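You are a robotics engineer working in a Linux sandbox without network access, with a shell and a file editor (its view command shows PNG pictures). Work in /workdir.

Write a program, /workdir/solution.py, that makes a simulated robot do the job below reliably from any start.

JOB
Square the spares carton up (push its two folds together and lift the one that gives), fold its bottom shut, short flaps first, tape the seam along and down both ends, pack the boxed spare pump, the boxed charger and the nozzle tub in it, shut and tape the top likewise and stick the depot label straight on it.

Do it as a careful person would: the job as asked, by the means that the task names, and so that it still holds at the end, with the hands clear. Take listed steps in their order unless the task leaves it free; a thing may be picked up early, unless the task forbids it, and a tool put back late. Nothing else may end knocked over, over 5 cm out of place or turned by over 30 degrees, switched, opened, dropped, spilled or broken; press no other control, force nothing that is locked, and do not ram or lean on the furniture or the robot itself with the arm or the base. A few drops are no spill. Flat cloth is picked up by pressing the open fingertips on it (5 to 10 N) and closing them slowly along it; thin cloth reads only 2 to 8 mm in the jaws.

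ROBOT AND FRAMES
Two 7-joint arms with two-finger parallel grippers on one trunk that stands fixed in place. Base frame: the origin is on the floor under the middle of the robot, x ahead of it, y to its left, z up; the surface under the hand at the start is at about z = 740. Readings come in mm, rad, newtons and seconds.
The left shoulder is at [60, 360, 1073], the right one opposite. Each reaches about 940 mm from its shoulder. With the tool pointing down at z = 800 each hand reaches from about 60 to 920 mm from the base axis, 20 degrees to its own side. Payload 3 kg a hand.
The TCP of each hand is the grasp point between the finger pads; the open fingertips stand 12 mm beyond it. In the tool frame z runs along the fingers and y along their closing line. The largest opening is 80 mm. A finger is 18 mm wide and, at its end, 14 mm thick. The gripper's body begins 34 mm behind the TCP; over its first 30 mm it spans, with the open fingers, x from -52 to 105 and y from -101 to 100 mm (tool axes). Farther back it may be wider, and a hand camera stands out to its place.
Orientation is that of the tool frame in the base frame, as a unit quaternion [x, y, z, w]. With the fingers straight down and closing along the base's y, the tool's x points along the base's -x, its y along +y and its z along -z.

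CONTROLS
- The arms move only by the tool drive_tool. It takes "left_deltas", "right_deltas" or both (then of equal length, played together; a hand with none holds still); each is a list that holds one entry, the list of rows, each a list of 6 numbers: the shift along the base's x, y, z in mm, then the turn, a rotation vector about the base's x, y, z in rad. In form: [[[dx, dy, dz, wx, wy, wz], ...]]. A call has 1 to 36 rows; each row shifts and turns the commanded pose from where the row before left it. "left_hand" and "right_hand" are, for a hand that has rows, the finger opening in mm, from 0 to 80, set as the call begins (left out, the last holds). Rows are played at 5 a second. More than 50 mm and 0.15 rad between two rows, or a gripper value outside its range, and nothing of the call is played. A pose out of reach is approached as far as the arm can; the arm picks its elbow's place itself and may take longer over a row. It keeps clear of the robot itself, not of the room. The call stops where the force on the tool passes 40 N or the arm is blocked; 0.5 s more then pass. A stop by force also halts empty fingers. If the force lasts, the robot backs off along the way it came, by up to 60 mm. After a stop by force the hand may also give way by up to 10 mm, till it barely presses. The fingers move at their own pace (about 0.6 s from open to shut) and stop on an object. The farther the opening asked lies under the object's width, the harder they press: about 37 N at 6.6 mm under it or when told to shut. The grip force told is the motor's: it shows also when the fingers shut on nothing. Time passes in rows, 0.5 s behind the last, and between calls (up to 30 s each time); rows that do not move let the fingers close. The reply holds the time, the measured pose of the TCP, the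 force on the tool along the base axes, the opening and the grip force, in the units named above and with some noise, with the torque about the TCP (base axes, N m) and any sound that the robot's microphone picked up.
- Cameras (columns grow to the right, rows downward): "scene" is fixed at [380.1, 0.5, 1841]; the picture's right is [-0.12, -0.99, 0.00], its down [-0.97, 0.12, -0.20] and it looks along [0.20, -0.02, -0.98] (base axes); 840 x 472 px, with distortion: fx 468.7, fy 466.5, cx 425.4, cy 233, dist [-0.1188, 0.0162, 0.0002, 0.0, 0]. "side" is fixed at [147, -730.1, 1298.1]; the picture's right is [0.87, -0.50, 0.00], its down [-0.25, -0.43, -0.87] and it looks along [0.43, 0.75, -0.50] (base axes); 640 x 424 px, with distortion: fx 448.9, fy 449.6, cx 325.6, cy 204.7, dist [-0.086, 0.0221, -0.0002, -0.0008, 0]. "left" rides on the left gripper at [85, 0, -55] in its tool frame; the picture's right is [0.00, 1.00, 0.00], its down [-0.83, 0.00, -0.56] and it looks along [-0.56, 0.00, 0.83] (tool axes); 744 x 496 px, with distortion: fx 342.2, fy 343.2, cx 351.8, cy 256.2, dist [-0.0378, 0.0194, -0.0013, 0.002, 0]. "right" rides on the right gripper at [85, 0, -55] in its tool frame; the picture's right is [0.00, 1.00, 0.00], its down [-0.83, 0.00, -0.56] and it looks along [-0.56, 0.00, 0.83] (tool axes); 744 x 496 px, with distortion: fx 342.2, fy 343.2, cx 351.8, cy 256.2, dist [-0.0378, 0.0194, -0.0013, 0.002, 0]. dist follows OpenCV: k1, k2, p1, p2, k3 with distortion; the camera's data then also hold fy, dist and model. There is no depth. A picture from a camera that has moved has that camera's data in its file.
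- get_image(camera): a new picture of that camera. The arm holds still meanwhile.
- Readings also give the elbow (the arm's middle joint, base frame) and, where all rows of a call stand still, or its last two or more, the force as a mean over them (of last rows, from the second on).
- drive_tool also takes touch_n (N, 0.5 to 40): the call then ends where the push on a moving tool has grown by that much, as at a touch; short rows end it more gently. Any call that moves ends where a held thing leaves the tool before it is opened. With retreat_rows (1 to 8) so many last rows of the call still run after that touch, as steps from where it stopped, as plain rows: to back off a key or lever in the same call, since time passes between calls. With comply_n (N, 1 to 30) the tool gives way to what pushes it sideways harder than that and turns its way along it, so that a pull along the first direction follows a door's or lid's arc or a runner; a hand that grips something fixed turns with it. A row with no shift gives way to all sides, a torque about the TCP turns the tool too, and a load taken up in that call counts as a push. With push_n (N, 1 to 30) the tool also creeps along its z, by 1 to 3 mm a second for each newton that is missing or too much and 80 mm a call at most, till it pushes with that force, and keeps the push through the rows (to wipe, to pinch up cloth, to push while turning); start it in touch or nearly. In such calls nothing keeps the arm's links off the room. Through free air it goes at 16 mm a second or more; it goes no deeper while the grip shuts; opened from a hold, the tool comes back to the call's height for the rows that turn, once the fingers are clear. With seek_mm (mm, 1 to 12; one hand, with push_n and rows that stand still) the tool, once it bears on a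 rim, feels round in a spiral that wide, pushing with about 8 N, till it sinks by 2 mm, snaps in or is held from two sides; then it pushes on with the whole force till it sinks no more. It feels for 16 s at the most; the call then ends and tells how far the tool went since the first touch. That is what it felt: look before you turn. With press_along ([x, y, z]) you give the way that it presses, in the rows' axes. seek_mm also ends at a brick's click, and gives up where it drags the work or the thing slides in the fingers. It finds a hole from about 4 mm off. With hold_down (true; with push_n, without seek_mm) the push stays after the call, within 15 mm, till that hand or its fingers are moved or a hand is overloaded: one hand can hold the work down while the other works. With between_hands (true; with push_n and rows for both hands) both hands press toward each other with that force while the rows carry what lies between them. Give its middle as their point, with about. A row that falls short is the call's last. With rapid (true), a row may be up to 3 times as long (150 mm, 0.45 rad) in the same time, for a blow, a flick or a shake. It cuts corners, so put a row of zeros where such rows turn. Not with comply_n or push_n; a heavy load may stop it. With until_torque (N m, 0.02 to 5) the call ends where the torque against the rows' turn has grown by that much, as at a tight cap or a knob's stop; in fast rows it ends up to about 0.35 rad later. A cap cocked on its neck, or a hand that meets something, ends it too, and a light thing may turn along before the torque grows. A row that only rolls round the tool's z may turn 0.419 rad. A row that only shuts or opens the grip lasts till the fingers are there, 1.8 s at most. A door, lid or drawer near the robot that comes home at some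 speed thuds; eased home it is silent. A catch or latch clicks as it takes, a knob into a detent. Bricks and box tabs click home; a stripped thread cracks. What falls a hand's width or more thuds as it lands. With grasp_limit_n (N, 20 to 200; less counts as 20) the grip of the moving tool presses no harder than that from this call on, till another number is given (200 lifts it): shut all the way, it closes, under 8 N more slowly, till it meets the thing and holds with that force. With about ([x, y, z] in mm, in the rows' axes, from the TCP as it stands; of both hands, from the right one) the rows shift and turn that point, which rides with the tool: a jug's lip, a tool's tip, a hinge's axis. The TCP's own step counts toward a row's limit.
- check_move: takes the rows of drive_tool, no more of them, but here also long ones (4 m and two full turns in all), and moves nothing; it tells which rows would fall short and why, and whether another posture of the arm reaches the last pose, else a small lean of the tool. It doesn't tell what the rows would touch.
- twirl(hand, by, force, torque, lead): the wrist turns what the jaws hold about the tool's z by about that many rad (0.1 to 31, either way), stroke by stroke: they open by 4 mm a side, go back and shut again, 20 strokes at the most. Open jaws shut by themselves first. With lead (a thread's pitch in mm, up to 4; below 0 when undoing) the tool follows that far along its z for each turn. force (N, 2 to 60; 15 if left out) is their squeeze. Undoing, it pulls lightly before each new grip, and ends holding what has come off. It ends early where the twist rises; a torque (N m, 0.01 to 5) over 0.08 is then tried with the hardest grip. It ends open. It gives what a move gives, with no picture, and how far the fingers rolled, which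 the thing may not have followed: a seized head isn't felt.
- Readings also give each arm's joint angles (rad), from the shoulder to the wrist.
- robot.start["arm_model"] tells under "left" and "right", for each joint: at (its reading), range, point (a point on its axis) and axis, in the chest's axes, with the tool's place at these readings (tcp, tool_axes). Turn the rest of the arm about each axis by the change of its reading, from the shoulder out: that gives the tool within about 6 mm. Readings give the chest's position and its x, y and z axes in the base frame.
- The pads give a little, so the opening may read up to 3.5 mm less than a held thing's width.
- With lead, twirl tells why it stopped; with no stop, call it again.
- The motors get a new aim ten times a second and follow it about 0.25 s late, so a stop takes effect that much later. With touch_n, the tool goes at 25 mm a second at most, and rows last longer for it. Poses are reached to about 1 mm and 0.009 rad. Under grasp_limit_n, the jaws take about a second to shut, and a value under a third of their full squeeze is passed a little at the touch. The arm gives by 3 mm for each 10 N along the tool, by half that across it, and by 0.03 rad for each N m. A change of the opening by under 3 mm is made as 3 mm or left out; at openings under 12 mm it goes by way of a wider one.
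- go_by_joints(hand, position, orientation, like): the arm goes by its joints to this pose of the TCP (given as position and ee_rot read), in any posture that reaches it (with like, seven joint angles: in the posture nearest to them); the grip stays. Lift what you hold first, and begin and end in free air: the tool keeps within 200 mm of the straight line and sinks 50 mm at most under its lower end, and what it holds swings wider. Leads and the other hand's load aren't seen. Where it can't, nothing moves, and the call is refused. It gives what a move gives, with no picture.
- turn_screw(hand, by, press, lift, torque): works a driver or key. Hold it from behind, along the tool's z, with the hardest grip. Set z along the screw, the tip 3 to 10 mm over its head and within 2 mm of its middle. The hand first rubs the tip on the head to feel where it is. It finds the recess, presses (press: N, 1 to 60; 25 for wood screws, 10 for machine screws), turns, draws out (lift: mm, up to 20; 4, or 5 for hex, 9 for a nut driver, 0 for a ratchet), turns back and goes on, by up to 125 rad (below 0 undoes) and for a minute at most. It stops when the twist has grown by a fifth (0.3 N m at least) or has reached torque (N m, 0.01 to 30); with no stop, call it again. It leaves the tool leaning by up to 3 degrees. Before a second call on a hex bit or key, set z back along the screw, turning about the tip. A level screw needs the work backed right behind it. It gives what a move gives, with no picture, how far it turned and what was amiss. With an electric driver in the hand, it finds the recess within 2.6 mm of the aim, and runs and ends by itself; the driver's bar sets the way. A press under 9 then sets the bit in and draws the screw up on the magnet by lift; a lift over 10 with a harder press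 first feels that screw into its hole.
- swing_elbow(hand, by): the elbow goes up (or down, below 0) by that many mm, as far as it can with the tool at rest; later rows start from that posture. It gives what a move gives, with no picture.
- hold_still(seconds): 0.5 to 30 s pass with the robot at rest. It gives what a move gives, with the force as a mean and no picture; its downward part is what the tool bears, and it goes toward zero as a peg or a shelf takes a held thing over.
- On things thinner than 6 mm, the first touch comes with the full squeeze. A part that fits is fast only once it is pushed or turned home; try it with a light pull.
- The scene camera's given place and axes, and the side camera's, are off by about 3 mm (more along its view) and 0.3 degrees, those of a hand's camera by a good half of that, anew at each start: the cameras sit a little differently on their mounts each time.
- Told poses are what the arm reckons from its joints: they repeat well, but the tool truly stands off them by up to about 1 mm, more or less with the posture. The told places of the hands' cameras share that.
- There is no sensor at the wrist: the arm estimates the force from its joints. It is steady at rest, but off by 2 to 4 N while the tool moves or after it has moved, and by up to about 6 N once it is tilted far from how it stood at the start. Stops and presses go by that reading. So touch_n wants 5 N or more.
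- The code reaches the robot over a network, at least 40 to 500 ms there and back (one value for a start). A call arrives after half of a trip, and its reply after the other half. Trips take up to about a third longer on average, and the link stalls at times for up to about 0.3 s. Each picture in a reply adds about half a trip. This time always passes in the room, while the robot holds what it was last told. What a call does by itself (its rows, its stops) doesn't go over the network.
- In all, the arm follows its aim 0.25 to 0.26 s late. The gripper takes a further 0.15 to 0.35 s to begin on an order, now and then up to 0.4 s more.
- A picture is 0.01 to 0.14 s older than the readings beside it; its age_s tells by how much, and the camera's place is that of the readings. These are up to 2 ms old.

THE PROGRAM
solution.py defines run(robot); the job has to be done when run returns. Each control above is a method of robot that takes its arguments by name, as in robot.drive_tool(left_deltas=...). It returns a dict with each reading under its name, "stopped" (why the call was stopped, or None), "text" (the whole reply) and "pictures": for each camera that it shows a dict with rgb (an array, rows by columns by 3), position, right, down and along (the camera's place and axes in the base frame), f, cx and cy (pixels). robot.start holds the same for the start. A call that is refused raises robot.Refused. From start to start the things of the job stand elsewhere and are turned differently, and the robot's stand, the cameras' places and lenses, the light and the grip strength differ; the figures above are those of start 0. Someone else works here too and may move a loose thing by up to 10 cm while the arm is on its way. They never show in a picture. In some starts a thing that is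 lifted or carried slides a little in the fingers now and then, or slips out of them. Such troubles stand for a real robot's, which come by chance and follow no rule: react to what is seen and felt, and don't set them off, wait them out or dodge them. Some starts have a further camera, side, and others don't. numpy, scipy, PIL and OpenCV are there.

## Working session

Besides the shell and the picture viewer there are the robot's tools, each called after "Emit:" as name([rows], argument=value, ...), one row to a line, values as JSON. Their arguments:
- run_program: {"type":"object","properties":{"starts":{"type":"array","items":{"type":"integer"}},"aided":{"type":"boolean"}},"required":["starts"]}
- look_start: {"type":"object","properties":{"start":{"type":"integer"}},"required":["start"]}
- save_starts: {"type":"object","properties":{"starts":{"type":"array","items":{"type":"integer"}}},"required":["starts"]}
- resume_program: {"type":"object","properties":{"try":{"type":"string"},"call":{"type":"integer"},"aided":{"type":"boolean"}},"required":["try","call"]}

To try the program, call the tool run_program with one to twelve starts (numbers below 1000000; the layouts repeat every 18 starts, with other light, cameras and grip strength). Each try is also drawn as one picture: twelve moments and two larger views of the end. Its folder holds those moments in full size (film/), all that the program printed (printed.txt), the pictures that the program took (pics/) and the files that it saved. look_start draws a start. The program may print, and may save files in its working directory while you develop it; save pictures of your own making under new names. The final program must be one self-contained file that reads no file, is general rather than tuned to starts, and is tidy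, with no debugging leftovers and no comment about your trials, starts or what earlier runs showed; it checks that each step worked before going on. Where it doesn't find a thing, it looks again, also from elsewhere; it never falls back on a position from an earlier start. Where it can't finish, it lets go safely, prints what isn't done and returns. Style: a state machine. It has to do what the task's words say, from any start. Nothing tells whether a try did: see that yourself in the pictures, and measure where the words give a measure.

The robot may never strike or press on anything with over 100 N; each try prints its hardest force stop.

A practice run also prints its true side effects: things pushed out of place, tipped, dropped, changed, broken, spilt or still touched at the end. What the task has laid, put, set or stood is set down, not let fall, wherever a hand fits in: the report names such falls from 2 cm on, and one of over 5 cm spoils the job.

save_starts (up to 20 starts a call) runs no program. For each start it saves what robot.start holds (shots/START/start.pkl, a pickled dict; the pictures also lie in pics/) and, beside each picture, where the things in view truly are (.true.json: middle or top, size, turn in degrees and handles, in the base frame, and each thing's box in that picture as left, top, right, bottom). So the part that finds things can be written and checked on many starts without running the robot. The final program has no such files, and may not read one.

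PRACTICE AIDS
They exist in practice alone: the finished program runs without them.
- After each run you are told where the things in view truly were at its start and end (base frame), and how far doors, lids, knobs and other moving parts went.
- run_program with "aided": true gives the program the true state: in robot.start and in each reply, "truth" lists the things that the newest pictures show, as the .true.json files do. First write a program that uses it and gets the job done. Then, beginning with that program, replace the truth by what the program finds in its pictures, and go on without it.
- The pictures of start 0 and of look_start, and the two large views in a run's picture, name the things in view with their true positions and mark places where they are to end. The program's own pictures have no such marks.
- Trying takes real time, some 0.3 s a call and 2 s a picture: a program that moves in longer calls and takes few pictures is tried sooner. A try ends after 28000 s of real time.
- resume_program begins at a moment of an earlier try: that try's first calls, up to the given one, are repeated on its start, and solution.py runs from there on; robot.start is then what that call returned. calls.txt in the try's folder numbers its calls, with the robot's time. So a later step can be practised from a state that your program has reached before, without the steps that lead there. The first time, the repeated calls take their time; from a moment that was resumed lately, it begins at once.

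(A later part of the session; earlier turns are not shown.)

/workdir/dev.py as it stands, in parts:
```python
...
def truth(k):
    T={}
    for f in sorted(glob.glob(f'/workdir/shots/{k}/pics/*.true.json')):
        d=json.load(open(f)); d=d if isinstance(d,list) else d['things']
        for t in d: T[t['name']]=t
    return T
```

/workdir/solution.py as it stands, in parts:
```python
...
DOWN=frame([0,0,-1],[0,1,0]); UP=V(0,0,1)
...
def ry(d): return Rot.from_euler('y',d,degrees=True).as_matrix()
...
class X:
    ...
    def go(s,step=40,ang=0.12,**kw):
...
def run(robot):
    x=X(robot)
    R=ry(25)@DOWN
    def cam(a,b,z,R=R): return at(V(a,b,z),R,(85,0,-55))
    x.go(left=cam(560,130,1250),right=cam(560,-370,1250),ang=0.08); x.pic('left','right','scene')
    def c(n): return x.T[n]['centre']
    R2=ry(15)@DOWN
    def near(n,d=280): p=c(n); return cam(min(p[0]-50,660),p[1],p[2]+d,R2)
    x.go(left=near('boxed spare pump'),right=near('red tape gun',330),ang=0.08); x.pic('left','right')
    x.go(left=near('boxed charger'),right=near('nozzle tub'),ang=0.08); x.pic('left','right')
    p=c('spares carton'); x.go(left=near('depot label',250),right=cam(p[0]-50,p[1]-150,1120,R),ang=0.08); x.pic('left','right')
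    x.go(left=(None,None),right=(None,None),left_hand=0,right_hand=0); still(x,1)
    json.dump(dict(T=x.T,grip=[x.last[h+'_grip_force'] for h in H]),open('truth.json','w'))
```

View /workdir/tmp/a.png

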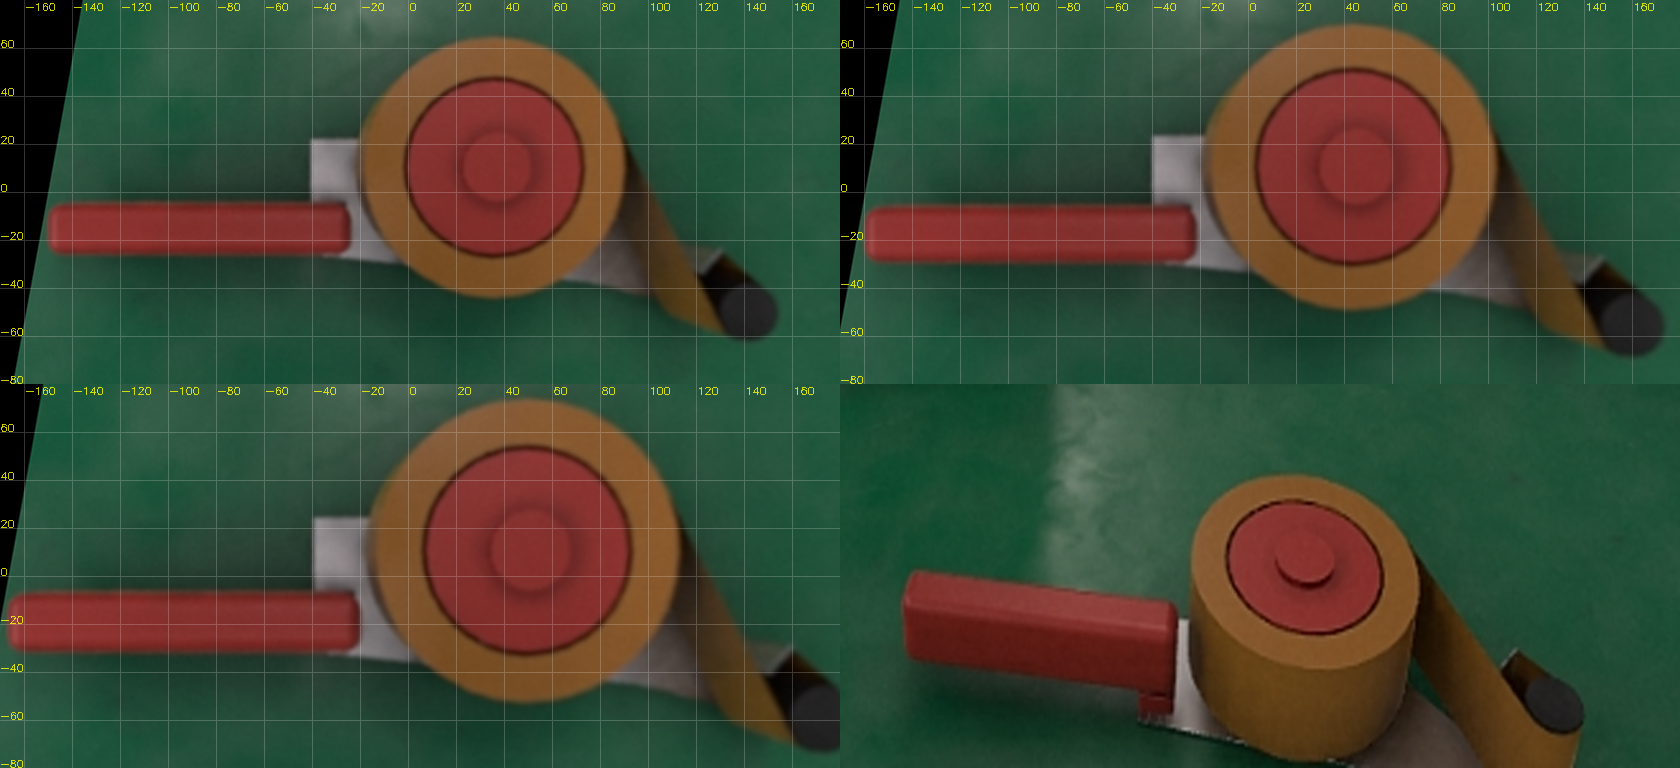

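```bash
cd /workdir
grep -h "open\|lw=" runs/018_start16/log.txt | tail -2 | cut -c1-150; grep -h "lw=" runs/021_start16/log.txt | cut -c1-140 | sed -n '1,5p;$p'
python3 - <<'E'
s=open('solution.py').read()
s=s.replace("def c(n): return x.T[n]['centre']","def c(n): return x.T[n]['centre'] if n in x.T else [660,-550,769] if 'gun' in n else [750,-100 if 'tub' in n else 150,769]")
s=s.replace("x.go(left=cam(560,130,1250),right=cam(560,-370,1250)","x.go(left=cam(600,130,1250),right=cam(600,-370,1250)")
open('solution.py','w').write(s)
E
```

```text
[14] open L [571.1  16.1 874.9] [ 2.1 -0.3 -1.3] 50.1 R [ 571.  -411.1  874. ] [-3.5  3.2 -4. ] 50.1
      bbf=0 btf=-1 bw=91 lbf=0 ltf=1 lw=88 rbf=0 rtf=0 rw=88 ([443, -194, 876], -90.0, 90)
      bbf=0 bw=91 fbf=1 ftf=1 lbf=0 ltf=1 lw=88 rbf=0 rtf=0 rw=88 ([443, -194, 876], -90.0, 90)
      bbf=0 btf=0 bw=90 fbf=1 lbf=21 ltf=1 lw=89 rbf=20 rtf=0 rw=89 ([444, -195, 876], -90.0, 90)
      bbf=0 bw=90 fbf=1 ftf=0 lbf=53 ltf=1 lw=89 rbf=52 rtf=0 rw=89 ([444, -195, 876], -90.0, 90)
      bbf=0 bw=90 fbf=1 ftf=0 lbf=94 ltf=1 lw=89 rbf=94 rtf=0 rw=89 ([444, -195, 876], -90.0, 90)
      bbf=0 bw=90 fbf=1 ftf=0 lbf=99 ltf=1 lw=89 rbf=100 rtf=0 rw=89 ([444, -195, 876], -90.0, 90)
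      bbf=45 btf=1 bw=90 fbf=50 lbf=87 ltf=1 lw=90 rbf=87 rtf=0 rw=90 ([449, -195, 876], -90.0, 90)
```

Emit:
run_program(starts=[41,27,28,29,30,31,32,33,34,35], aided=true)

```text
start 41: the program ran to its end; ended at 14 s after 15 calls; force stops 0; side effects: none; picture: runs/047_start41/film.png
truly, at the start (base frame, mm): spares carton middle [588.0, -165.0, 742.0], turned -84.0 degrees; boxed spare pump middle [594.0, 57.0, 763.0], turned 169.0 degrees; spares carton inside top [544.0, -170.0, 828.0], turned -84.0 degrees; boxed charger middle [563.0, 164.0, 759.0], turned -2.0 degrees; nozzle tub middle [813.0, -372.0, 759.0], turned -22.0 degrees; depot label middle [784.0, 45.0, 815.0], turned -68.0 degrees; spares carton back bottom flap middle [513.0, -344.0, 752.0], turned to 0.0 degrees (shut 90.0, open 0.0); spares carton right bottom flap middle [520.0, -378.0, 745.0], turned to -0.0 degrees (shut 90.0, open 0.0); spares carton back wall middle [606.0, -334.0, 752.0], turned to 178.0 degrees (shut 90.0, open 0.0); spares carton right wall middle [610.0, -369.0, 745.0], turned to 2.0 degrees (shut 90.0, open 0.0); spares carton front bottom flap middle [495.0, -175.0, 742.0], turned to 0.0 degrees (shut 90.0, open 0.0); spares carton left bottom flap middle [495.0, -139.0, 749.0], turned to 0.0 degrees (shut 90.0, open 0.0); spares carton back top flap middle [699.0, -324.0, 752.0], turned to 0.0 degrees (shut 90.0, open 0.0); spares carton left wall middle [584.0, -130.0, 749.0], turned to 2.0 degrees (shut 90.0, open 0.0); spares carton right top flap middle [699.0, -359.0, 745.0], turned to -0.0 degrees (shut 90.0, open 0.0); spares carton front top flap middle [681.0, -155.0, 742.0], turned to 0.0 degrees (shut 90.0, open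 0.0)
truly, at the end (base frame, mm): spares carton middle [588.0, -165.0, 742.0], turned -84.0 degrees; boxed spare pump middle [594.0, 57.0, 763.0], turned 169.0 degrees; spares carton inside top [544.0, -170.0, 828.0], turned -84.0 degrees; boxed charger middle [563.0, 164.0, 759.0], turned -2.0 degrees; nozzle tub middle [813.0, -372.0, 759.0], turned -22.0 degrees; depot label middle [784.0, 45.0, 815.0], turned -68.0 degrees; label feeder middle [808.0, 54.0, 777.0], turned -68.0 degrees; spares carton back wall middle [606.0, -334.0, 752.0], turned to 178.0 degrees (shut 90.0, open 0.0); spares carton back bottom flap middle [513.0, -344.0, 752.0], turned to 0.0 degrees (shut 90.0, open 0.0); spares carton right wall middle [610.0, -369.0, 745.0], turned to 2.0 degrees (shut 90.0, open 0.0); spares carton left top flap middle [674.0, -120.0, 749.0], turned to 0.0 degrees (shut 90.0, open 0.0); spares carton back top flap middle [699.0, -324.0, 752.0], turned to 0.0 degrees (shut 90.0, open 0.0); spares carton right bottom flap middle [520.0, -378.0, 745.0], turned to -0.0 degrees (shut 90.0, open 0.0); spares carton right top flap middle [699.0, -359.0, 745.0], turned to -0.0 degrees (shut 90.0, open 0.0); spares carton front top flap middle [681.0, -155.0, 742.0], turned to 0.0 degrees (shut 90.0, open 0.0); spares carton left wall middle [584.0, -130.0, 749.0], turned to 2.0 degrees (shut 90.0, open 0.0)
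truly, parts that move: spares carton back bottom flap turns from 90 (shut) to 0 (open) degrees: 0 at the start, 0 to 0 on the way, 0 at the end; spares carton right bottom flap turns from 90 (shut) to 0 (open) degrees: -0 at the start, -0 to -0 on the way, -0 at the end; spares carton back wall turns from 90 (shut) to 0 (open) degrees: 178 at the start, 178 to 178 on the way, 178 at the end; spares carton right wall turns from 90 (shut) to 0 (open) degrees: 2 at the start, 2 to 2 on the way, 2 at the end; spares carton front bottom flap turns from 90 (shut) to 0 (open) degrees: 0 at the start, 0 to 0 on the way, 0 at the end; spares carton left bottom flap turns from 90 (shut) to 0 (open) degrees: 0 at the start, 0 to 0 on the way, 0 at the end; spares carton back top flap turns from 90 (shut) to 0 (open) degrees: 0 at the start, 0 to 0 on the way, 0 at the end; spares carton left wall turns from 90 (shut) to 0 (open) degrees: 2 at the start, 2 to 2 on the way, 2 at the end

start 27: the program ran to its end; ended at 20 s after 15 calls; force stops 0; side effects: none; picture: runs/047_start27/film.png
truly, at the start (base frame, mm): spares carton middle [580.0, -140.0, 742.0], turned -94.0 degrees; boxed spare pump middle [470.0, 117.0, 763.0], turned 96.0 degrees; spares carton inside top [535.0, -137.0, 828.0], turned -94.0 degrees; boxed charger middle [584.0, 188.0, 759.0], turned 28.0 degrees; nozzle tub middle [836.0, -208.0, 759.0], turned 76.0 degrees; depot label middle [704.0, 157.0, 815.0], turned -112.0 degrees; spares carton back bottom flap middle [474.0, -303.0, 752.0], turned to 0.0 degrees (shut 90.0, open 0.0); spares carton back wall middle [568.0, -310.0, 752.0], turned to 178.0 degrees (shut 90.0, open 0.0); spares carton right bottom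 flap middle [476.0, -339.0, 745.0], turned to -0.0 degrees (shut 90.0, open 0.0); spares carton front bottom flap middle [486.0, -134.0, 742.0], turned to 0.0 degrees (shut 90.0, open 0.0); spares carton left bottom flap middle [493.0, -99.0, 749.0], turned to 0.0 degrees (shut 90.0, open 0.0); spares carton left wall middle [582.0, -105.0, 749.0], turned to 2.0 degrees (shut 90.0, open 0.0); spares carton back top flap middle [661.0, -317.0, 752.0], turned to 0.0 degrees (shut 90.0, open 0.0); spares carton front top flap middle [673.0, -147.0, 742.0], turned to 0.0 degrees (shut 90.0, open 0.0); spares carton left top flap middle [672.0, -112.0, 749.0], turned to 0.0 degrees (shut 90.0, open 0.0); label feeder middle [729.0, 148.0, 777.0], turned -112.0 degrees
truly, at the end (base frame, mm): spares carton middle [580.0, -140.0, 742.0], turned -94.0 degrees; boxed spare pump middle [470.0, 117.0, 763.0], turned 96.0 degrees; spares carton inside top [535.0, -137.0, 828.0], turned -94.0 degrees; boxed charger middle [584.0, 188.0, 759.0], turned 28.0 degrees; nozzle tub middle [836.0, -208.0, 759.0], turned 76.0 degrees; depot label middle [704.0, 157.0, 815.0], turned -112.0 degrees; label feeder middle [729.0, 148.0, 777.0], turned -112.0 degrees; spares carton back wall middle [568.0, -310.0, 752.0], turned to 178.0 degrees (shut 90.0, open 0.0); spares carton back top flap middle [661.0, -317.0, 752.0], turned to 0.0 degrees (shut 90.0, open 0.0); spares carton back bottom flap middle [474.0, -303.0, 752.0], turned to 0.0 degrees (shut 90.0, open 0.0); spares carton right bottom flap middle [476.0, -339.0, 745.0], turned to -0.0 degrees (shut 90.0, open 0.0); label roll middle [908.0, 305.0, 778.0], turned -91.0 degrees; spares carton front top flap middle [673.0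, -147.0, 742.0], turned to 0.0 degrees (shut 90.0, open 0.0); spares carton left wall middle [582.0, -105.0, 749.0], turned to 2.0 degrees (shut 90.0, open 0.0); spares carton front bottom flap middle [486.0, -134.0, 742.0], turned to 0.0 degrees (shut 90.0, open 0.0); spares carton left top flap middle [672.0, -112.0, 749.0], turned to 0.0 degrees (shut 90.0, open 0.0)
truly, parts that move: spares carton back bottom flap turns from 90 (shut) to 0 (open) degrees: 0 at the start, 0 to 0 on the way, 0 at the end; spares carton back wall turns from 90 (shut) to 0 (open) degrees: 178 at the start, 178 to 178 on the way, 178 at the end; spares carton right bottom flap turns from 90 (shut) to 0 (open) degrees: -0 at the start, -0 to -0 on the way, -0 at the end; spares carton front bottom flap turns from 90 (shut) to 0 (open) degrees: 0 at the start, 0 to 0 on the way, 0 at the end; spares carton left bottom flap turns from 90 (shut) to 0 (open) degrees: 0 at the start, 0 to 0 on the way, 0 at the end; spares carton left wall turns from 90 (shut) to 0 (open) degrees: 2 at the start, 2 to 2 on the way, 2 at the end; spares carton back top flap turns from 90 (shut) to 0 (open) degrees: 0 at the start, 0 to 0 on the way, 0 at the end; spares carton front top flap turns from 90 (shut) to 0 (open) degrees: 0 at the start, 0 to 0 on the way, 0 at the end

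start 28: the program ran to its end; ended at 14 s after 15 calls; force stops 0; side effects: none; picture: runs/047_start28/film.png
truly, at the start (base frame, mm): spares carton middle [673.0, -68.0, 742.0], turned -89.0 degrees; boxed spare pump middle [656.0, 326.0, 763.0], turned -80.0 degrees; spares carton inside top [629.0, -69.0, 828.0], turned -89.0 degrees; boxed charger middle [548.0, 338.0, 759.0], turned 9.0 degrees; nozzle tub middle [837.0, -241.0, 759.0], turned -174.0 degrees; depot label middle [659.0, 138.0, 815.0], turned -85.0 degrees; spares carton back bottom flap middle [583.0, -240.0, 752.0], turned to 0.0 degrees (shut 90.0, open 0.0); label feeder middle [685.0, 140.0, 777.0], turned -85.0 degrees; spares carton back wall middle [677.0, -238.0, 752.0], turned to 178.0 degrees (shut 90.0, open 0.0); spares carton right bottom flap middle [588.0, -275.0, 745.0], turned to -0.0 degrees (shut 90.0, open 0.0); spares carton right wall middle [677.0, -273.0, 745.0], turned to 2.0 degrees (shut 90.0, open 0.0); spares carton front bottom flap middle [579.0, -70.0, 742.0], turned to 0.0 degrees (shut 90.0, open 0.0); spares carton left bottom flap middle [582.0, -35.0, 749.0], turned to 0.0 degrees (shut 90.0, open 0.0); spares carton left wall middle [672.0, -33.0, 749.0], turned to 2.0 degrees (shut 90.0, open 0.0); spares carton back top flap middle [771.0, -236.0, 752.0], turned to 0.0 degrees (shut 90.0, open 0.0); spares carton right top flap middle [767.0, -271.0, 745.0], turned to -0.0 degrees (shut 90.0, open 0.0)
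truly, at the end (base frame, mm): spares carton middle [673.0, -68.0, 742.0], turned -89.0 degrees; boxed spare pump middle [656.0, 326.0, 763.0], turned -80.0 degrees; spares carton inside top [629.0, -69.0, 828.0], turned -89.0 degrees; boxed charger middle [548.0, 338.0, 759.0], turned 9.0 degrees; nozzle tub middle [837.0, -241.0, 759.0], turned -174.0 degrees; depot label middle [659.0, 138.0, 815.0], turned -85.0 degrees; label feeder middle [685.0, 140.0, 777.0], turned -85.0 degrees; spares carton back wall middle [677.0, -238.0, 752.0], turned to 178.0 degrees (shut 90.0, open 0.0); spares carton right wall middle [677.0, -273.0, 745.0], turned to 2.0 degrees (shut 90.0, open 0.0); spares carton left wall middle [672.0, -33.0, 749.0], turned to 2.0 degrees (shut 90.0, open 0.0); spares carton back top flap middle [771.0, -236.0, 752.0], turned to 0.0 degrees (shut 90.0, open 0.0); spares carton back bottom flap middle [583.0, -240.0, 752.0], turned to 0.0 degrees (shut 90.0, open 0.0); spares carton left top flap middle [762.0, -31.0, 749.0], turned to 0.0 degrees (shut 90.0, open 0.0); spares carton right top flap middle [767.0, -271.0, 745.0], turned to -0.0 degrees (shut 90.0, open 0.0); spares carton right bottom flap middle [588.0, -275.0, 745.0], turned to -0.0 degrees (shut 90.0, open 0.0); spares carton left bottom flap middle [582.0, -35.0, 749.0], turned to 0.0 degrees (shut 90.0, open 0.0)
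truly, parts that move: spares carton back bottom flap turns from 90 (shut) to 0 (open) degrees: 0 at the start, 0 to 0 on the way, 0 at the end; spares carton back wall turns from 90 (shut) to 0 (open) degrees: 178 at the start, 178 to 178 on the way, 178 at the end; spares carton right bottom flap turns from 90 (shut) to 0 (open) degrees: -0 at the start, -0 to -0 on the way, -0 at the end; spares carton right wall turns from 90 (shut) to 0 (open) degrees: 2 at the start, 2 to 2 on the way, 2 at the end; spares carton front bottom flap turns from 90 (shut) to 0 (open) degrees: 0 at the start, 0 to 0 on the way, 0 at the end; spares carton left bottom flap turns from 90 (shut) to 0 (open) degrees: 0 at the start, 0 to 0 on the way, 0 at the end; spares carton left wall turns from 90 (shut) to 0 (open) degrees: 2 at the start, 2 to 2 on the way, 2 at the end; spares carton back top flap turns from 90 (shut) to 0 (open) degrees: 0 at the start, 0 to 0 on the way, 0 at the end

start 29: the program ran to its end; ended at 15 s after 15 calls; force stops 0; side effects: none; picture: runs/047_start29/film.png
truly, at the start (base frame, mm): spares carton middle [589.0, -133.0, 742.0], turned -76.0 degrees; boxed spare pump middle [528.0, 69.0, 763.0], turned -168.0 degrees; spares carton inside top [546.0, -143.0, 828.0], turned -76.0 degrees; boxed charger middle [530.0, 209.0, 759.0], turned -66.0 degrees; nozzle tub middle [822.0, -215.0, 759.0], turned 66.0 degrees; depot label middle [799.0, 106.0, 815.0], turned -65.0 degrees; spares carton back bottom flap middle [538.0, -320.0, 752.0], turned to 0.0 degrees (shut 90.0, open 0.0); spares carton right bottom flap middle [550.0, -353.0, 745.0], turned to -0.0 degrees (shut 90.0, open 0.0); spares carton front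 bottom flap middle [498.0, -155.0, 742.0], turned to 0.0 degrees (shut 90.0, open 0.0); spares carton back wall middle [629.0, -298.0, 752.0], turned to 178.0 degrees (shut 90.0, open 0.0); spares carton left bottom flap middle [493.0, -120.0, 749.0], turned to 0.0 degrees (shut 90.0, open 0.0); spares carton right wall middle [637.0, -332.0, 745.0], turned to 2.0 degrees (shut 90.0, open 0.0); spares carton left wall middle [581.0, -99.0, 749.0], turned to 2.0 degrees (shut 90.0, open 0.0); spares carton back top flap middle [720.0, -276.0, 752.0], turned to 0.0 degrees (shut 90.0, open 0.0); spares carton right top flap middle [725.0, -311.0, 745.0], turned to -0.0 degrees (shut 90.0, open 0.0); spares carton front top flap middle [680.0, -111.0, 742.0], turned to 0.0 degrees (shut 90.0, open 0.0)
truly, at the end (base frame, mm): spares carton middle [589.0, -133.0, 742.0], turned -76.0 degrees; boxed spare pump middle [528.0, 69.0, 763.0], turned -168.0 degrees; spares carton inside top [546.0, -143.0, 828.0], turned -76.0 degrees; boxed charger middle [530.0, 209.0, 759.0], turned -66.0 degrees; nozzle tub middle [822.0, -215.0, 759.0], turned 66.0 degrees; depot label middle [799.0, 106.0, 815.0], turned -65.0 degrees; label feeder middle [823.0, 117.0, 777.0], turned -65.0 degrees; spares carton back wall middle [629.0, -298.0, 752.0], turned to 178.0 degrees (shut 90.0, open 0.0); spares carton back bottom flap middle [538.0, -320.0, 752.0], turned to 0.0 degrees (shut 90.0, open 0.0); spares carton right wall middle [637.0, -332.0, 745.0], turned to 2.0 degrees (shut 90.0, open 0.0); spares carton right bottom flap middle [550.0, -353.0, 745.0], turned to -0.0 degrees (shut 90.0, open 0.0); spares carton left top flap middle [668.0, -77.0, 749.0], turned to 0.0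 degrees (shut 90.0, open 0.0); spares carton back top flap middle [720.0, -276.0, 752.0], turned to 0.0 degrees (shut 90.0, open 0.0); spares carton right top flap middle [725.0, -311.0, 745.0], turned to -0.0 degrees (shut 90.0, open 0.0); spares carton front bottom flap middle [498.0, -155.0, 742.0], turned to 0.0 degrees (shut 90.0, open 0.0); spares carton front top flap middle [680.0, -111.0, 742.0], turned to 0.0 degrees (shut 90.0, open 0.0)
truly, parts that move: spares carton back bottom flap turns from 90 (shut) to 0 (open) degrees: 0 at the start, 0 to 0 on the way, 0 at the end; spares carton right bottom flap turns from 90 (shut) to 0 (open) degrees: -0 at the start, -0 to -0 on the way, -0 at the end; spares carton front bottom flap turns from 90 (shut) to 0 (open) degrees: 0 at the start, 0 to 0 on the way, 0 at the end; spares carton back wall turns from 90 (shut) to 0 (open) degrees: 178 at the start, 178 to 178 on the way, 178 at the end; spares carton left bottom flap turns from 90 (shut) to 0 (open) degrees: 0 at the start, 0 to 0 on the way, 0 at the end; spares carton right wall turns from 90 (shut) to 0 (open) degrees: 2 at the start, 2 to 2 on the way, 2 at the end; spares carton left wall turns from 90 (shut) to 0 (open) degrees: 2 at the start, 2 to 2 on the way, 2 at the end; spares carton back top flap turns from 90 (shut) to 0 (open) degrees: 0 at the start, 0 to 0 on the way, 0 at the end

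start 30: the program ran to its end; ended at 21 s after 15 calls; force stops 0; side effects: none; picture: runs/047_start30/film.png
truly, at the start (base frame, mm): spares carton middle [664.0, -154.0, 742.0], turned -92.0 degrees; boxed spare pump middle [531.0, 90.0, 763.0], turned -53.0 degrees; spares carton inside top [620.0, -152.0, 828.0], turned -92.0 degrees; boxed charger middle [663.0, 155.0, 759.0], turned 98.0 degrees; nozzle tub middle [847.0, -250.0, 759.0], turned 65.0 degrees; depot label middle [772.0, 83.0, 815.0], turned -95.0 degrees; spares carton back bottom flap middle [564.0, -320.0, 752.0], turned to 0.0 degrees (shut 90.0, open 0.0); spares carton front bottom flap middle [570.0, -150.0, 742.0], turned to 0.0 degrees (shut 90.0, open 0.0); spares carton left bottom flap middle [575.0, -115.0, 749.0], turned to 0.0 degrees (shut 90.0, open 0.0); spares carton right bottom flap middle [567.0, -355.0, 745.0], turned to -0.0 degrees (shut 90.0, open 0.0); spares carton back wall middle [658.0, -323.0, 752.0], turned to 178.0 degrees (shut 90.0, open 0.0); spares carton left wall middle [665.0, -119.0, 749.0], turned to 2.0 degrees (shut 90.0, open 0.0); spares carton right wall middle [657.0, -359.0, 745.0], turned to 2.0 degrees (shut 90.0, open 0.0); label feeder middle [797.0, 81.0, 777.0], turned -95.0 degrees; spares carton back top flap middle [752.0, -327.0, 752.0], turned to 0.0 degrees (shut 90.0, open 0.0); spares carton front top flap middle [758.0, -157.0, 742.0], turned to 0.0 degrees (shut 90.0, open 0.0)
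truly, at the end (base frame, mm): spares carton middle [664.0, -154.0, 742.0], turned -92.0 degrees; boxed spare pump middle [531.0, 90.0, 763.0], turned -53.0 degrees; spares carton inside top [620.0, -152.0, 828.0], turned -92.0 degrees; boxed charger middle [663.0, 155.0, 759.0], turned 98.0 degrees; nozzle tub middle [847.0, -250.0, 759.0], turned 65.0 degrees; depot label middle [772.0, 83.0, 815.0], turned -95.0 degrees; label feeder middle [797.0, 81.0, 777.0], turned -95.0 degrees; spares carton back wall middle [658.0, -323.0, 752.0], turned to 178.0 degrees (shut 90.0, open 0.0); spares carton right wall middle [657.0, -359.0, 745.0], turned to 2.0 degrees (shut 90.0, open 0.0); spares carton back top flap middle [752.0, -327.0, 752.0], turned to 0.0 degrees (shut 90.0, open 0.0); spares carton back bottom flap middle [564.0, -320.0, 752.0], turned to 0.0 degrees (shut 90.0, open 0.0); spares carton right top flap middle [747.0, -362.0, 745.0], turned to -0.0 degrees (shut 90.0, open 0.0); spares carton right bottom flap middle [567.0, -355.0, 745.0], turned to -0.0 degrees (shut 90.0, open 0.0); spares carton left top flap middle [755.0, -122.0, 749.0], turned to 0.0 degrees (shut 90.0, open 0.0); spares carton left wall middle [665.0, -119.0, 749.0], turned to 2.0 degrees (shut 90.0, open 0.0); spares carton front top flap middle [758.0, -157.0, 742.0], turned to 0.0 degrees (shut 90.0, open 0.0)
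truly, parts that move: spares carton back bottom flap turns from 90 (shut) to 0 (open) degrees: 0 at the start, 0 to 0 on the way, 0 at the end; spares carton front bottom flap turns from 90 (shut) to 0 (open) degrees: 0 at the start, 0 to 0 on the way, 0 at the end; spares carton left bottom flap turns from 90 (shut) to 0 (open) degrees: 0 at the start, 0 to 0 on the way, 0 at the end; spares carton right bottom flap turns from 90 (shut) to 0 (open) degrees: -0 at the start, -0 to -0 on the way, -0 at the end; spares carton back wall turns from 90 (shut) to 0 (open) degrees: 178 at the start, 178 to 178 on the way, 178 at the end; spares carton left wall turns from 90 (shut) to 0 (open) degrees: 2 at the start, 2 to 2 on the way, 2 at the end; spares carton right wall turns from 90 (shut) to 0 (open) degrees: 2 at the start, 2 to 2 on the way, 2 at the end; spares carton back top flap turns from 90 (shut) to 0 (open) degrees: 0 at the start, 0 to 0 on the way, 0 at the end

start 31: the program ran to its end; ended at 15 s after 15 calls; force stops 0; side effects: none; picture: runs/047_start31/film.png
truly, at the start (base frame, mm): spares carton middle [603.0, -125.0, 742.0], turned -55.0 degrees; boxed spare pump middle [465.0, 85.0, 763.0], turned -88.0 degrees; spares carton inside top [566.0, -151.0, 828.0], turned -55.0 degrees; boxed charger middle [709.0, 177.0, 759.0], turned 41.0 degrees; nozzle tub middle [808.0, -62.0, 759.0], turned 94.0 degrees; depot label middle [818.0, 117.0, 815.0], turned -80.0 degrees; spares carton left bottom flap middle [509.0, -148.0, 749.0], turned to 0.0 degrees (shut 90.0, open 0.0); spares carton front bottom flap middle [526.0, -179.0, 742.0], turned to 0.0 degrees (shut 90.0, open 0.0); spares carton back bottom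 flap middle [623.0, -318.0, 752.0], turned to 0.0 degrees (shut 90.0, open 0.0); spares carton left wall middle [583.0, -96.0, 749.0], turned to 2.0 degrees (shut 90.0, open 0.0); spares carton right bottom flap middle [646.0, -345.0, 745.0], turned to -0.0 degrees (shut 90.0, open 0.0); spares carton back wall middle [700.0, -265.0, 752.0], turned to 178.0 degrees (shut 90.0, open 0.0); spares carton right wall middle [720.0, -294.0, 745.0], turned to 2.0 degrees (shut 90.0, open 0.0); spares carton left top flap middle [657.0, -45.0, 749.0], turned to 0.0 degrees (shut 90.0, open 0.0); spares carton front top flap middle [680.0, -72.0, 742.0], turned to 0.0 degrees (shut 90.0, open 0.0); label feeder middle [843.0, 121.0, 777.0], turned -80.0 degrees
truly, at the end (base frame, mm): spares carton middle [603.0, -125.0, 742.0], turned -55.0 degrees; boxed spare pump middle [465.0, 85.0, 763.0], turned -88.0 degrees; spares carton inside top [566.0, -151.0, 828.0], turned -55.0 degrees; boxed charger middle [709.0, 177.0, 759.0], turned 41.0 degrees; nozzle tub middle [808.0, -62.0, 759.0], turned 94.0 degrees; depot label middle [818.0, 117.0, 815.0], turned -80.0 degrees; label feeder middle [843.0, 121.0, 777.0], turned -80.0 degrees; spares carton back bottom flap middle [623.0, -318.0, 752.0], turned to 0.0 degrees (shut 90.0, open 0.0); spares carton back wall middle [700.0, -265.0, 752.0], turned to 178.0 degrees (shut 90.0, open 0.0); spares carton left top flap middle [657.0, -45.0, 749.0], turned to 0.0 degrees (shut 90.0, open 0.0); spares carton right bottom flap middle [646.0, -345.0, 745.0], turned to -0.0 degrees (shut 90.0, open 0.0); spares carton right wall middle [720.0, -294.0, 745.0], turned to 2.0 degrees (shut 90.0, open 0.0); spares carton front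 top flap middle [680.0, -72.0, 742.0], turned to 0.0 degrees (shut 90.0, open 0.0); spares carton front bottom flap middle [526.0, -179.0, 742.0], turned to 0.0 degrees (shut 90.0, open 0.0); spares carton left bottom flap middle [509.0, -148.0, 749.0], turned to 0.0 degrees (shut 90.0, open 0.0); spares carton back top flap middle [777.0, -211.0, 752.0], turned to 0.0 degrees (shut 90.0, open 0.0)
truly, parts that move: spares carton left bottom flap turns from 90 (shut) to 0 (open) degrees: 0 at the start, 0 to 0 on the way, 0 at the end; spares carton front bottom flap turns from 90 (shut) to 0 (open) degrees: 0 at the start, 0 to 0 on the way, 0 at the end; spares carton back bottom flap turns from 90 (shut) to 0 (open) degrees: 0 at the start, 0 to 0 on the way, 0 at the end; spares carton left wall turns from 90 (shut) to 0 (open) degrees: 2 at the start, 2 to 2 on the way, 2 at the end; spares carton right bottom flap turns from 90 (shut) to 0 (open) degrees: -0 at the start, -0 to -0 on the way, -0 at the end; spares carton back wall turns from 90 (shut) to 0 (open) degrees: 178 at the start, 178 to 178 on the way, 178 at the end; spares carton right wall turns from 90 (shut) to 0 (open) degrees: 2 at the start, 2 to 2 on the way, 2 at the end; spares carton left top flap turns from 90 (shut) to 0 (open) degrees: 0 at the start, 0 to 0 on the way, 0 at the end

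start 32: the program ran to its end; ended at 15 s after 15 calls; force stops 0; side effects: none; picture: runs/047_start32/film.png
truly, at the start (base frame, mm): spares carton middle [560.0, -165.0, 742.0], turned -90.0 degrees; boxed spare pump middle [515.0, 214.0, 763.0], turned 6.0 degrees; spares carton inside top [515.0, -165.0, 828.0], turned -90.0 degrees; boxed charger middle [455.0, 34.0, 759.0], turned 98.0 degrees; nozzle tub middle [796.0, -187.0, 759.0], turned -113.0 degrees; depot label middle [690.0, 85.0, 815.0], turned -90.0 degrees; spares carton back bottom flap middle [466.0, -335.0, 752.0], turned to 0.0 degrees (shut 90.0, open 0.0); spares carton back wall middle [560.0, -335.0, 752.0], turned to 178.0 degrees (shut 90.0, open 0.0); spares carton right bottom flap middle [470.0, -370.0, 745.0], turned to -0.0 degrees (shut 90.0, open 0.0); spares carton right wall middle [560.0, -370.0, 745.0], turned to 2.0 degrees (shut 90.0, open 0.0); spares carton back top flap middle [654.0, -335.0, 752.0], turned to 0.0 degrees (shut 90.0, open 0.0); spares carton right top flap middle [650.0, -370.0, 745.0], turned to -0.0 degrees (shut 90.0, open 0.0); spares carton front bottom flap middle [466.0, -165.0, 742.0], turned to 0.0 degrees (shut 90.0, open 0.0); spares carton left bottom flap middle [470.0, -130.0, 749.0], turned to 0.0 degrees (shut 90.0, open 0.0); spares carton left wall middle [560.0, -130.0, 749.0], turned to 2.0 degrees (shut 90.0, open 0.0); label feeder middle [716.0, 85.0, 777.0], turned -90.0 degrees
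truly, at the end (base frame, mm): spares carton middle [560.0, -165.0, 742.0], turned -90.0 degrees; boxed spare pump middle [515.0, 214.0, 763.0], turned 6.0 degrees; spares carton inside top [515.0, -165.0, 828.0], turned -90.0 degrees; boxed charger middle [455.0, 34.0, 759.0], turned 98.0 degrees; nozzle tub middle [796.0, -187.0, 759.0], turned -113.0 degrees; depot label middle [690.0, 85.0, 815.0], turned -90.0 degrees; label feeder middle [716.0, 85.0, 777.0], turned -90.0 degrees; spares carton back wall middle [560.0, -335.0, 752.0], turned to 178.0 degrees (shut 90.0, open 0.0); spares carton right wall middle [560.0, -370.0, 745.0], turned to 2.0 degrees (shut 90.0, open 0.0); spares carton back top flap middle [654.0, -335.0, 752.0], turned to 0.0 degrees (shut 90.0, open 0.0); spares carton back bottom flap middle [466.0, -335.0, 752.0], turned to 0.0 degrees (shut 90.0, open 0.0); spares carton right top flap middle [650.0, -370.0, 745.0], turned to -0.0 degrees (shut 90.0, open 0.0); spares carton right bottom flap middle [470.0, -370.0, 745.0], turned to -0.0 degrees (shut 90.0, open 0.0); spares carton left top flap middle [650.0, -130.0, 749.0], turned to 0.0 degrees (shut 90.0, open 0.0); label roll middle [908.0, 255.0, 778.0], turned -91.0 degrees; spares carton left wall middle [560.0, -130.0, 749.0], turned to 2.0 degrees (shut 90.0, open 0.0)
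truly, parts that move: spares carton back bottom flap turns from 90 (shut) to 0 (open) degrees: 0 at the start, 0 to 0 on the way, 0 at the end; spares carton back wall turns from 90 (shut) to 0 (open) degrees: 178 at the start, 178 to 178 on the way, 178 at the end; spares carton right bottom flap turns from 90 (shut) to 0 (open) degrees: -0 at the start, -0 to -0 on the way, -0 at the end; spares carton right wall turns from 90 (shut) to 0 (open) degrees: 2 at the start, 2 to 2 on the way, 2 at the end; spares carton back top flap turns from 90 (shut) to 0 (open) degrees: 0 at the start, 0 to 0 on the way, 0 at the end; spares carton right top flap turns from 90 (shut) to 0 (open) degrees: -0 at the start, -0 to -0 on the way, -0 at the end; spares carton front bottom flap turns from 90 (shut) to 0 (open) degrees: 0 at the start, 0 to 0 on the way, 0 at the end; spares carton left bottom flap turns from 90 (shut) to 0 (open) degrees: 0 at the start, 0 to 0 on the way, 0 at the end

start 33: the program ran to its end; ended at 21 s after 15 calls; force stops 0; side effects: none; picture: runs/047_start33/film.png
truly, at the start (base frame, mm): spares carton middle [617.0, -126.0, 742.0], turned -68.0 degrees; boxed spare pump middle [564.0, 96.0, 763.0], turned 160.0 degrees; spares carton inside top [575.0, -143.0, 828.0], turned -68.0 degrees; boxed charger middle [722.0, 159.0, 759.0], turned 67.0 degrees; nozzle tub middle [864.0, 17.0, 759.0], turned -11.0 degrees; depot label middle [823.0, 128.0, 815.0], turned -81.0 degrees; spares carton left bottom flap middle [520.0, -128.0, 749.0], turned to 0.0 degrees (shut 90.0, open 0.0); spares carton front bottom flap middle [530.0, -162.0, 742.0], turned to 0.0 degrees (shut 90.0, open 0.0); spares carton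 left wall middle [603.0, -93.0, 749.0], turned to 2.0 degrees (shut 90.0, open 0.0); spares carton back bottom flap middle [595.0, -319.0, 752.0], turned to 0.0 degrees (shut 90.0, open 0.0); spares carton back wall middle [681.0, -283.0, 752.0], turned to 178.0 degrees (shut 90.0, open 0.0); spares carton right bottom flap middle [612.0, -350.0, 745.0], turned to -0.0 degrees (shut 90.0, open 0.0); spares carton left top flap middle [686.0, -59.0, 749.0], turned to 0.0 degrees (shut 90.0, open 0.0); spares carton front top flap middle [703.0, -90.0, 742.0], turned to 0.0 degrees (shut 90.0, open 0.0); spares carton right wall middle [695.0, -315.0, 745.0], turned to 2.0 degrees (shut 90.0, open 0.0); spares carton back top flap middle [768.0, -247.0, 752.0], turned to 0.0 degrees (shut 90.0, open 0.0)
truly, at the end (base frame, mm): spares carton middle [617.0, -126.0, 742.0], turned -68.0 degrees; boxed spare pump middle [564.0, 96.0, 763.0], turned 160.0 degrees; spares carton inside top [575.0, -143.0, 828.0], turned -68.0 degrees; boxed charger middle [722.0, 159.0, 759.0], turned 67.0 degrees; nozzle tub middle [864.0, 17.0, 759.0], turned -11.0 degrees; depot label middle [823.0, 128.0, 815.0], turned -81.0 degrees; label feeder middle [849.0, 132.0, 777.0], turned -81.0 degrees; spares carton back bottom flap middle [595.0, -319.0, 752.0], turned to 0.0 degrees (shut 90.0, open 0.0); spares carton back wall middle [681.0, -283.0, 752.0], turned to 178.0 degrees (shut 90.0, open 0.0); spares carton right bottom flap middle [612.0, -350.0, 745.0], turned to -0.0 degrees (shut 90.0, open 0.0); spares carton right wall middle [695.0, -315.0, 745.0], turned to 2.0 degrees (shut 90.0, open 0.0); spares carton left top flap middle [686.0, -59.0, 749.0], turned to 0.0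 degrees (shut 90.0, open 0.0); spares carton back top flap middle [768.0, -247.0, 752.0], turned to 0.0 degrees (shut 90.0, open 0.0); spares carton front top flap middle [703.0, -90.0, 742.0], turned to 0.0 degrees (shut 90.0, open 0.0); spares carton right top flap middle [778.0, -281.0, 745.0], turned to -0.0 degrees (shut 90.0, open 0.0); red tape gun middle [697.0, -520.0, 769.0], turned 33.0 degrees
truly, parts that move: spares carton left bottom flap turns from 90 (shut) to 0 (open) degrees: 0 at the start, 0 to 0 on the way, 0 at the end; spares carton front bottom flap turns from 90 (shut) to 0 (open) degrees: 0 at the start, 0 to 0 on the way, 0 at the end; spares carton left wall turns from 90 (shut) to 0 (open) degrees: 2 at the start, 2 to 2 on the way, 2 at the end; spares carton back bottom flap turns from 90 (shut) to 0 (open) degrees: 0 at the start, 0 to 0 on the way, 0 at the end; spares carton back wall turns from 90 (shut) to 0 (open) degrees: 178 at the start, 178 to 178 on the way, 178 at the end; spares carton right bottom flap turns from 90 (shut) to 0 (open) degrees: -0 at the start, -0 to -0 on the way, -0 at the end; spares carton left top flap turns from 90 (shut) to 0 (open) degrees: 0 at the start, 0 to 0 on the way, 0 at the end; spares carton front top flap turns from 90 (shut) to 0 (open) degrees: 0 at the start, 0 to 0 on the way, 0 at the end

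start 34: the program ran to its end; ended at 18 s after 15 calls; force stops 0; side effects: none; picture: runs/047_start34/film.png
truly, at the start (base frame, mm): spares carton middle [610.0, -107.0, 742.0], turned -84.0 degrees; boxed spare pump middle [620.0, 175.0, 763.0], turned -1.0 degrees; spares carton inside top [566.0, -111.0, 828.0], turned -84.0 degrees; boxed charger middle [563.0, 286.0, 759.0], turned -125.0 degrees; nozzle tub middle [803.0, -146.0, 759.0], turned 87.0 degrees; depot label middle [767.0, 147.0, 815.0], turned -79.0 degrees; spares carton back wall middle [627.0, -276.0, 752.0], turned to 178.0 degrees (shut 90.0, open 0.0); spares carton back bottom flap middle [533.0, -285.0, 752.0], turned to 0.0 degrees (shut 90.0, open 0.0); spares carton right wall middle [630.0, -311.0, 745.0], turned to 2.0 degrees (shut 90.0, open 0.0); spares carton right bottom flap middle [541.0, -319.0, 745.0], turned to -0.0 degrees (shut 90.0, open 0.0); spares carton back top flap middle [720.0, -266.0, 752.0], turned to 0.0 degrees (shut 90.0, open 0.0); spares carton right top flap middle [720.0, -302.0, 745.0], turned to -0.0 degrees (shut 90.0, open 0.0); spares carton front bottom flap middle [517.0, -116.0, 742.0], turned to 0.0 degrees (shut 90.0, open 0.0); label feeder middle [793.0, 152.0, 777.0], turned -79.0 degrees; spares carton left wall middle [606.0, -72.0, 749.0], turned to 2.0 degrees (shut 90.0, open 0.0); spares carton left bottom flap middle [517.0, -81.0, 749.0], turned to 0.0 degrees (shut 90.0, open 0.0)
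truly, at the end (base frame, mm): spares carton middle [610.0, -107.0, 742.0], turned -84.0 degrees; boxed spare pump middle [620.0, 175.0, 763.0], turned -1.0 degrees; spares carton inside top [566.0, -111.0, 828.0], turned -84.0 degrees; boxed charger middle [563.0, 286.0, 759.0], turned -125.0 degrees; nozzle tub middle [803.0, -146.0, 759.0], turned 87.0 degrees; depot label middle [767.0, 147.0, 815.0], turned -79.0 degrees; label feeder middle [793.0, 152.0, 777.0], turned -79.0 degrees; spares carton back wall middle [627.0, -276.0, 752.0], turned to 178.0 degrees (shut 90.0, open 0.0); spares carton right wall middle [630.0, -311.0, 745.0], turned to 2.0 degrees (shut 90.0, open 0.0); spares carton back bottom flap middle [533.0, -285.0, 752.0], turned to 0.0 degrees (shut 90.0, open 0.0); spares carton back top flap middle [720.0, -266.0, 752.0], turned to 0.0 degrees (shut 90.0, open 0.0); spares carton right bottom flap middle [541.0, -319.0, 745.0], turned to -0.0 degrees (shut 90.0, open 0.0); spares carton right top flap middle [720.0, -302.0, 745.0], turned to -0.0 degrees (shut 90.0, open 0.0); spares carton left top flap middle [696.0, -63.0, 749.0], turned to 0.0 degrees (shut 90.0, open 0.0); spares carton front bottom flap middle [517.0, -116.0, 742.0], turned to 0.0 degrees (shut 90.0, open 0.0); spares carton left wall middle [606.0, -72.0, 749.0], turned to 2.0 degrees (shut 90.0, open 0.0)
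truly, parts that move: spares carton back wall turns from 90 (shut) to 0 (open) degrees: 178 at the start, 178 to 178 on the way, 178 at the end; spares carton back bottom flap turns from 90 (shut) to 0 (open) degrees: 0 at the start, 0 to 0 on the way, 0 at the end; spares carton right wall turns from 90 (shut) to 0 (open) degrees: 2 at the start, 2 to 2 on the way, 2 at the end; spares carton right bottom flap turns from 90 (shut) to 0 (open) degrees: -0 at the start, -0 to -0 on the way, -0 at the end; spares carton back top flap turns from 90 (shut) to 0 (open) degrees: 0 at the start, 0 to 0 on the way, 0 at the end; spares carton right top flap turns from 90 (shut) to 0 (open) degrees: -0 at the start, -0 to -0 on the way, -0 at the end; spares carton front bottom flap turns from 90 (shut) to 0 (open) degrees: 0 at the start, 0 to 0 on the way, 0 at the end; spares carton left wall turns from 90 (shut) to 0 (open) degrees: 2 at the start, 2 to 2 on the way, 2 at the end

start 35: the program ran to its end; ended at 24 s after 15 calls; force stops 0; side effects: none; picture: runs/047_start35/film.png
truly, at the start (base frame, mm): spares carton middle [654.0, -130.0, 742.0], turned -66.0 degrees; boxed spare pump middle [505.0, 96.0, 763.0], turned -56.0 degrees; spares carton inside top [613.0, -148.0, 828.0], turned -66.0 degrees; boxed charger middle [563.0, 239.0, 759.0], turned 66.0 degrees; nozzle tub middle [878.0, -17.0, 759.0], turned 66.0 degrees; depot label middle [746.0, 140.0, 815.0], turned -115.0 degrees; spares carton front bottom flap middle [568.0, -168.0, 742.0], turned to 0.0 degrees (shut 90.0, open 0.0); spares carton left bottom flap middle [558.0, -134.0, 749.0], turned to 0.0 degrees (shut 90.0, open 0.0); spares carton back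 bottom flap middle [637.0, -323.0, 752.0], turned to 0.0 degrees (shut 90.0, open 0.0); spares carton right bottom flap middle [655.0, -354.0, 745.0], turned to -0.0 degrees (shut 90.0, open 0.0); spares carton left wall middle [640.0, -98.0, 749.0], turned to 2.0 degrees (shut 90.0, open 0.0); spares carton back wall middle [723.0, -285.0, 752.0], turned to 178.0 degrees (shut 90.0, open 0.0); label feeder middle [769.0, 129.0, 777.0], turned -115.0 degrees; spares carton right wall middle [737.0, -318.0, 745.0], turned to 2.0 degrees (shut 90.0, open 0.0); spares carton front top flap middle [740.0, -92.0, 742.0], turned to 0.0 degrees (shut 90.0, open 0.0); spares carton left top flap middle [722.0, -62.0, 749.0], turned to 0.0 degrees (shut 90.0, open 0.0)
truly, at the end (base frame, mm): spares carton middle [654.0, -130.0, 742.0], turned -66.0 degrees; boxed spare pump middle [505.0, 96.0, 763.0], turned -56.0 degrees; spares carton inside top [613.0, -148.0, 828.0], turned -66.0 degrees; boxed charger middle [563.0, 239.0, 759.0], turned 66.0 degrees; nozzle tub middle [878.0, -17.0, 759.0], turned 66.0 degrees; depot label middle [746.0, 140.0, 815.0], turned -115.0 degrees; label feeder middle [769.0, 129.0, 777.0], turned -115.0 degrees; spares carton back bottom flap middle [637.0, -323.0, 752.0], turned to 0.0 degrees (shut 90.0, open 0.0); spares carton back wall middle [723.0, -285.0, 752.0], turned to 178.0 degrees (shut 90.0, open 0.0); spares carton right bottom flap middle [655.0, -354.0, 745.0], turned to -0.0 degrees (shut 90.0, open 0.0); spares carton right wall middle [737.0, -318.0, 745.0], turned to 2.0 degrees (shut 90.0, open 0.0); spares carton left top flap middle [722.0, -62.0, 749.0], turned to 0.0 degrees (shut 90.0, open 0.0); spares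 carton back top flap middle [809.0, -247.0, 752.0], turned to 0.0 degrees (shut 90.0, open 0.0); spares carton front bottom flap middle [568.0, -168.0, 742.0], turned to 0.0 degrees (shut 90.0, open 0.0); spares carton right top flap middle [819.0, -281.0, 745.0], turned to -0.0 degrees (shut 90.0, open 0.0); spares carton left bottom flap middle [558.0, -134.0, 749.0], turned to 0.0 degrees (shut 90.0, open 0.0)
truly, parts that move: spares carton front bottom flap turns from 90 (shut) to 0 (open) degrees: 0 at the start, 0 to 0 on the way, 0 at the end; spares carton left bottom flap turns from 90 (shut) to 0 (open) degrees: 0 at the start, 0 to 0 on the way, 0 at the end; spares carton back bottom flap turns from 90 (shut) to 0 (open) degrees: 0 at the start, 0 to 0 on the way, 0 at the end; spares carton right bottom flap turns from 90 (shut) to 0 (open) degrees: -0 at the start, -0 to -0 on the way, -0 at the end; spares carton left wall turns from 90 (shut) to 0 (open) degrees: 2 at the start, 2 to 2 on the way, 2 at the end; spares carton back wall turns from 90 (shut) to 0 (open) degrees: 178 at the start, 178 to 178 on the way, 178 at the end; spares carton right wall turns from 90 (shut) to 0 (open) degrees: 2 at the start, 2 to 2 on the way, 2 at the end; spares carton front top flap turns from 90 (shut) to 0 (open) degrees: 0 at the start, 0 to 0 on the way, 0 at the end
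```

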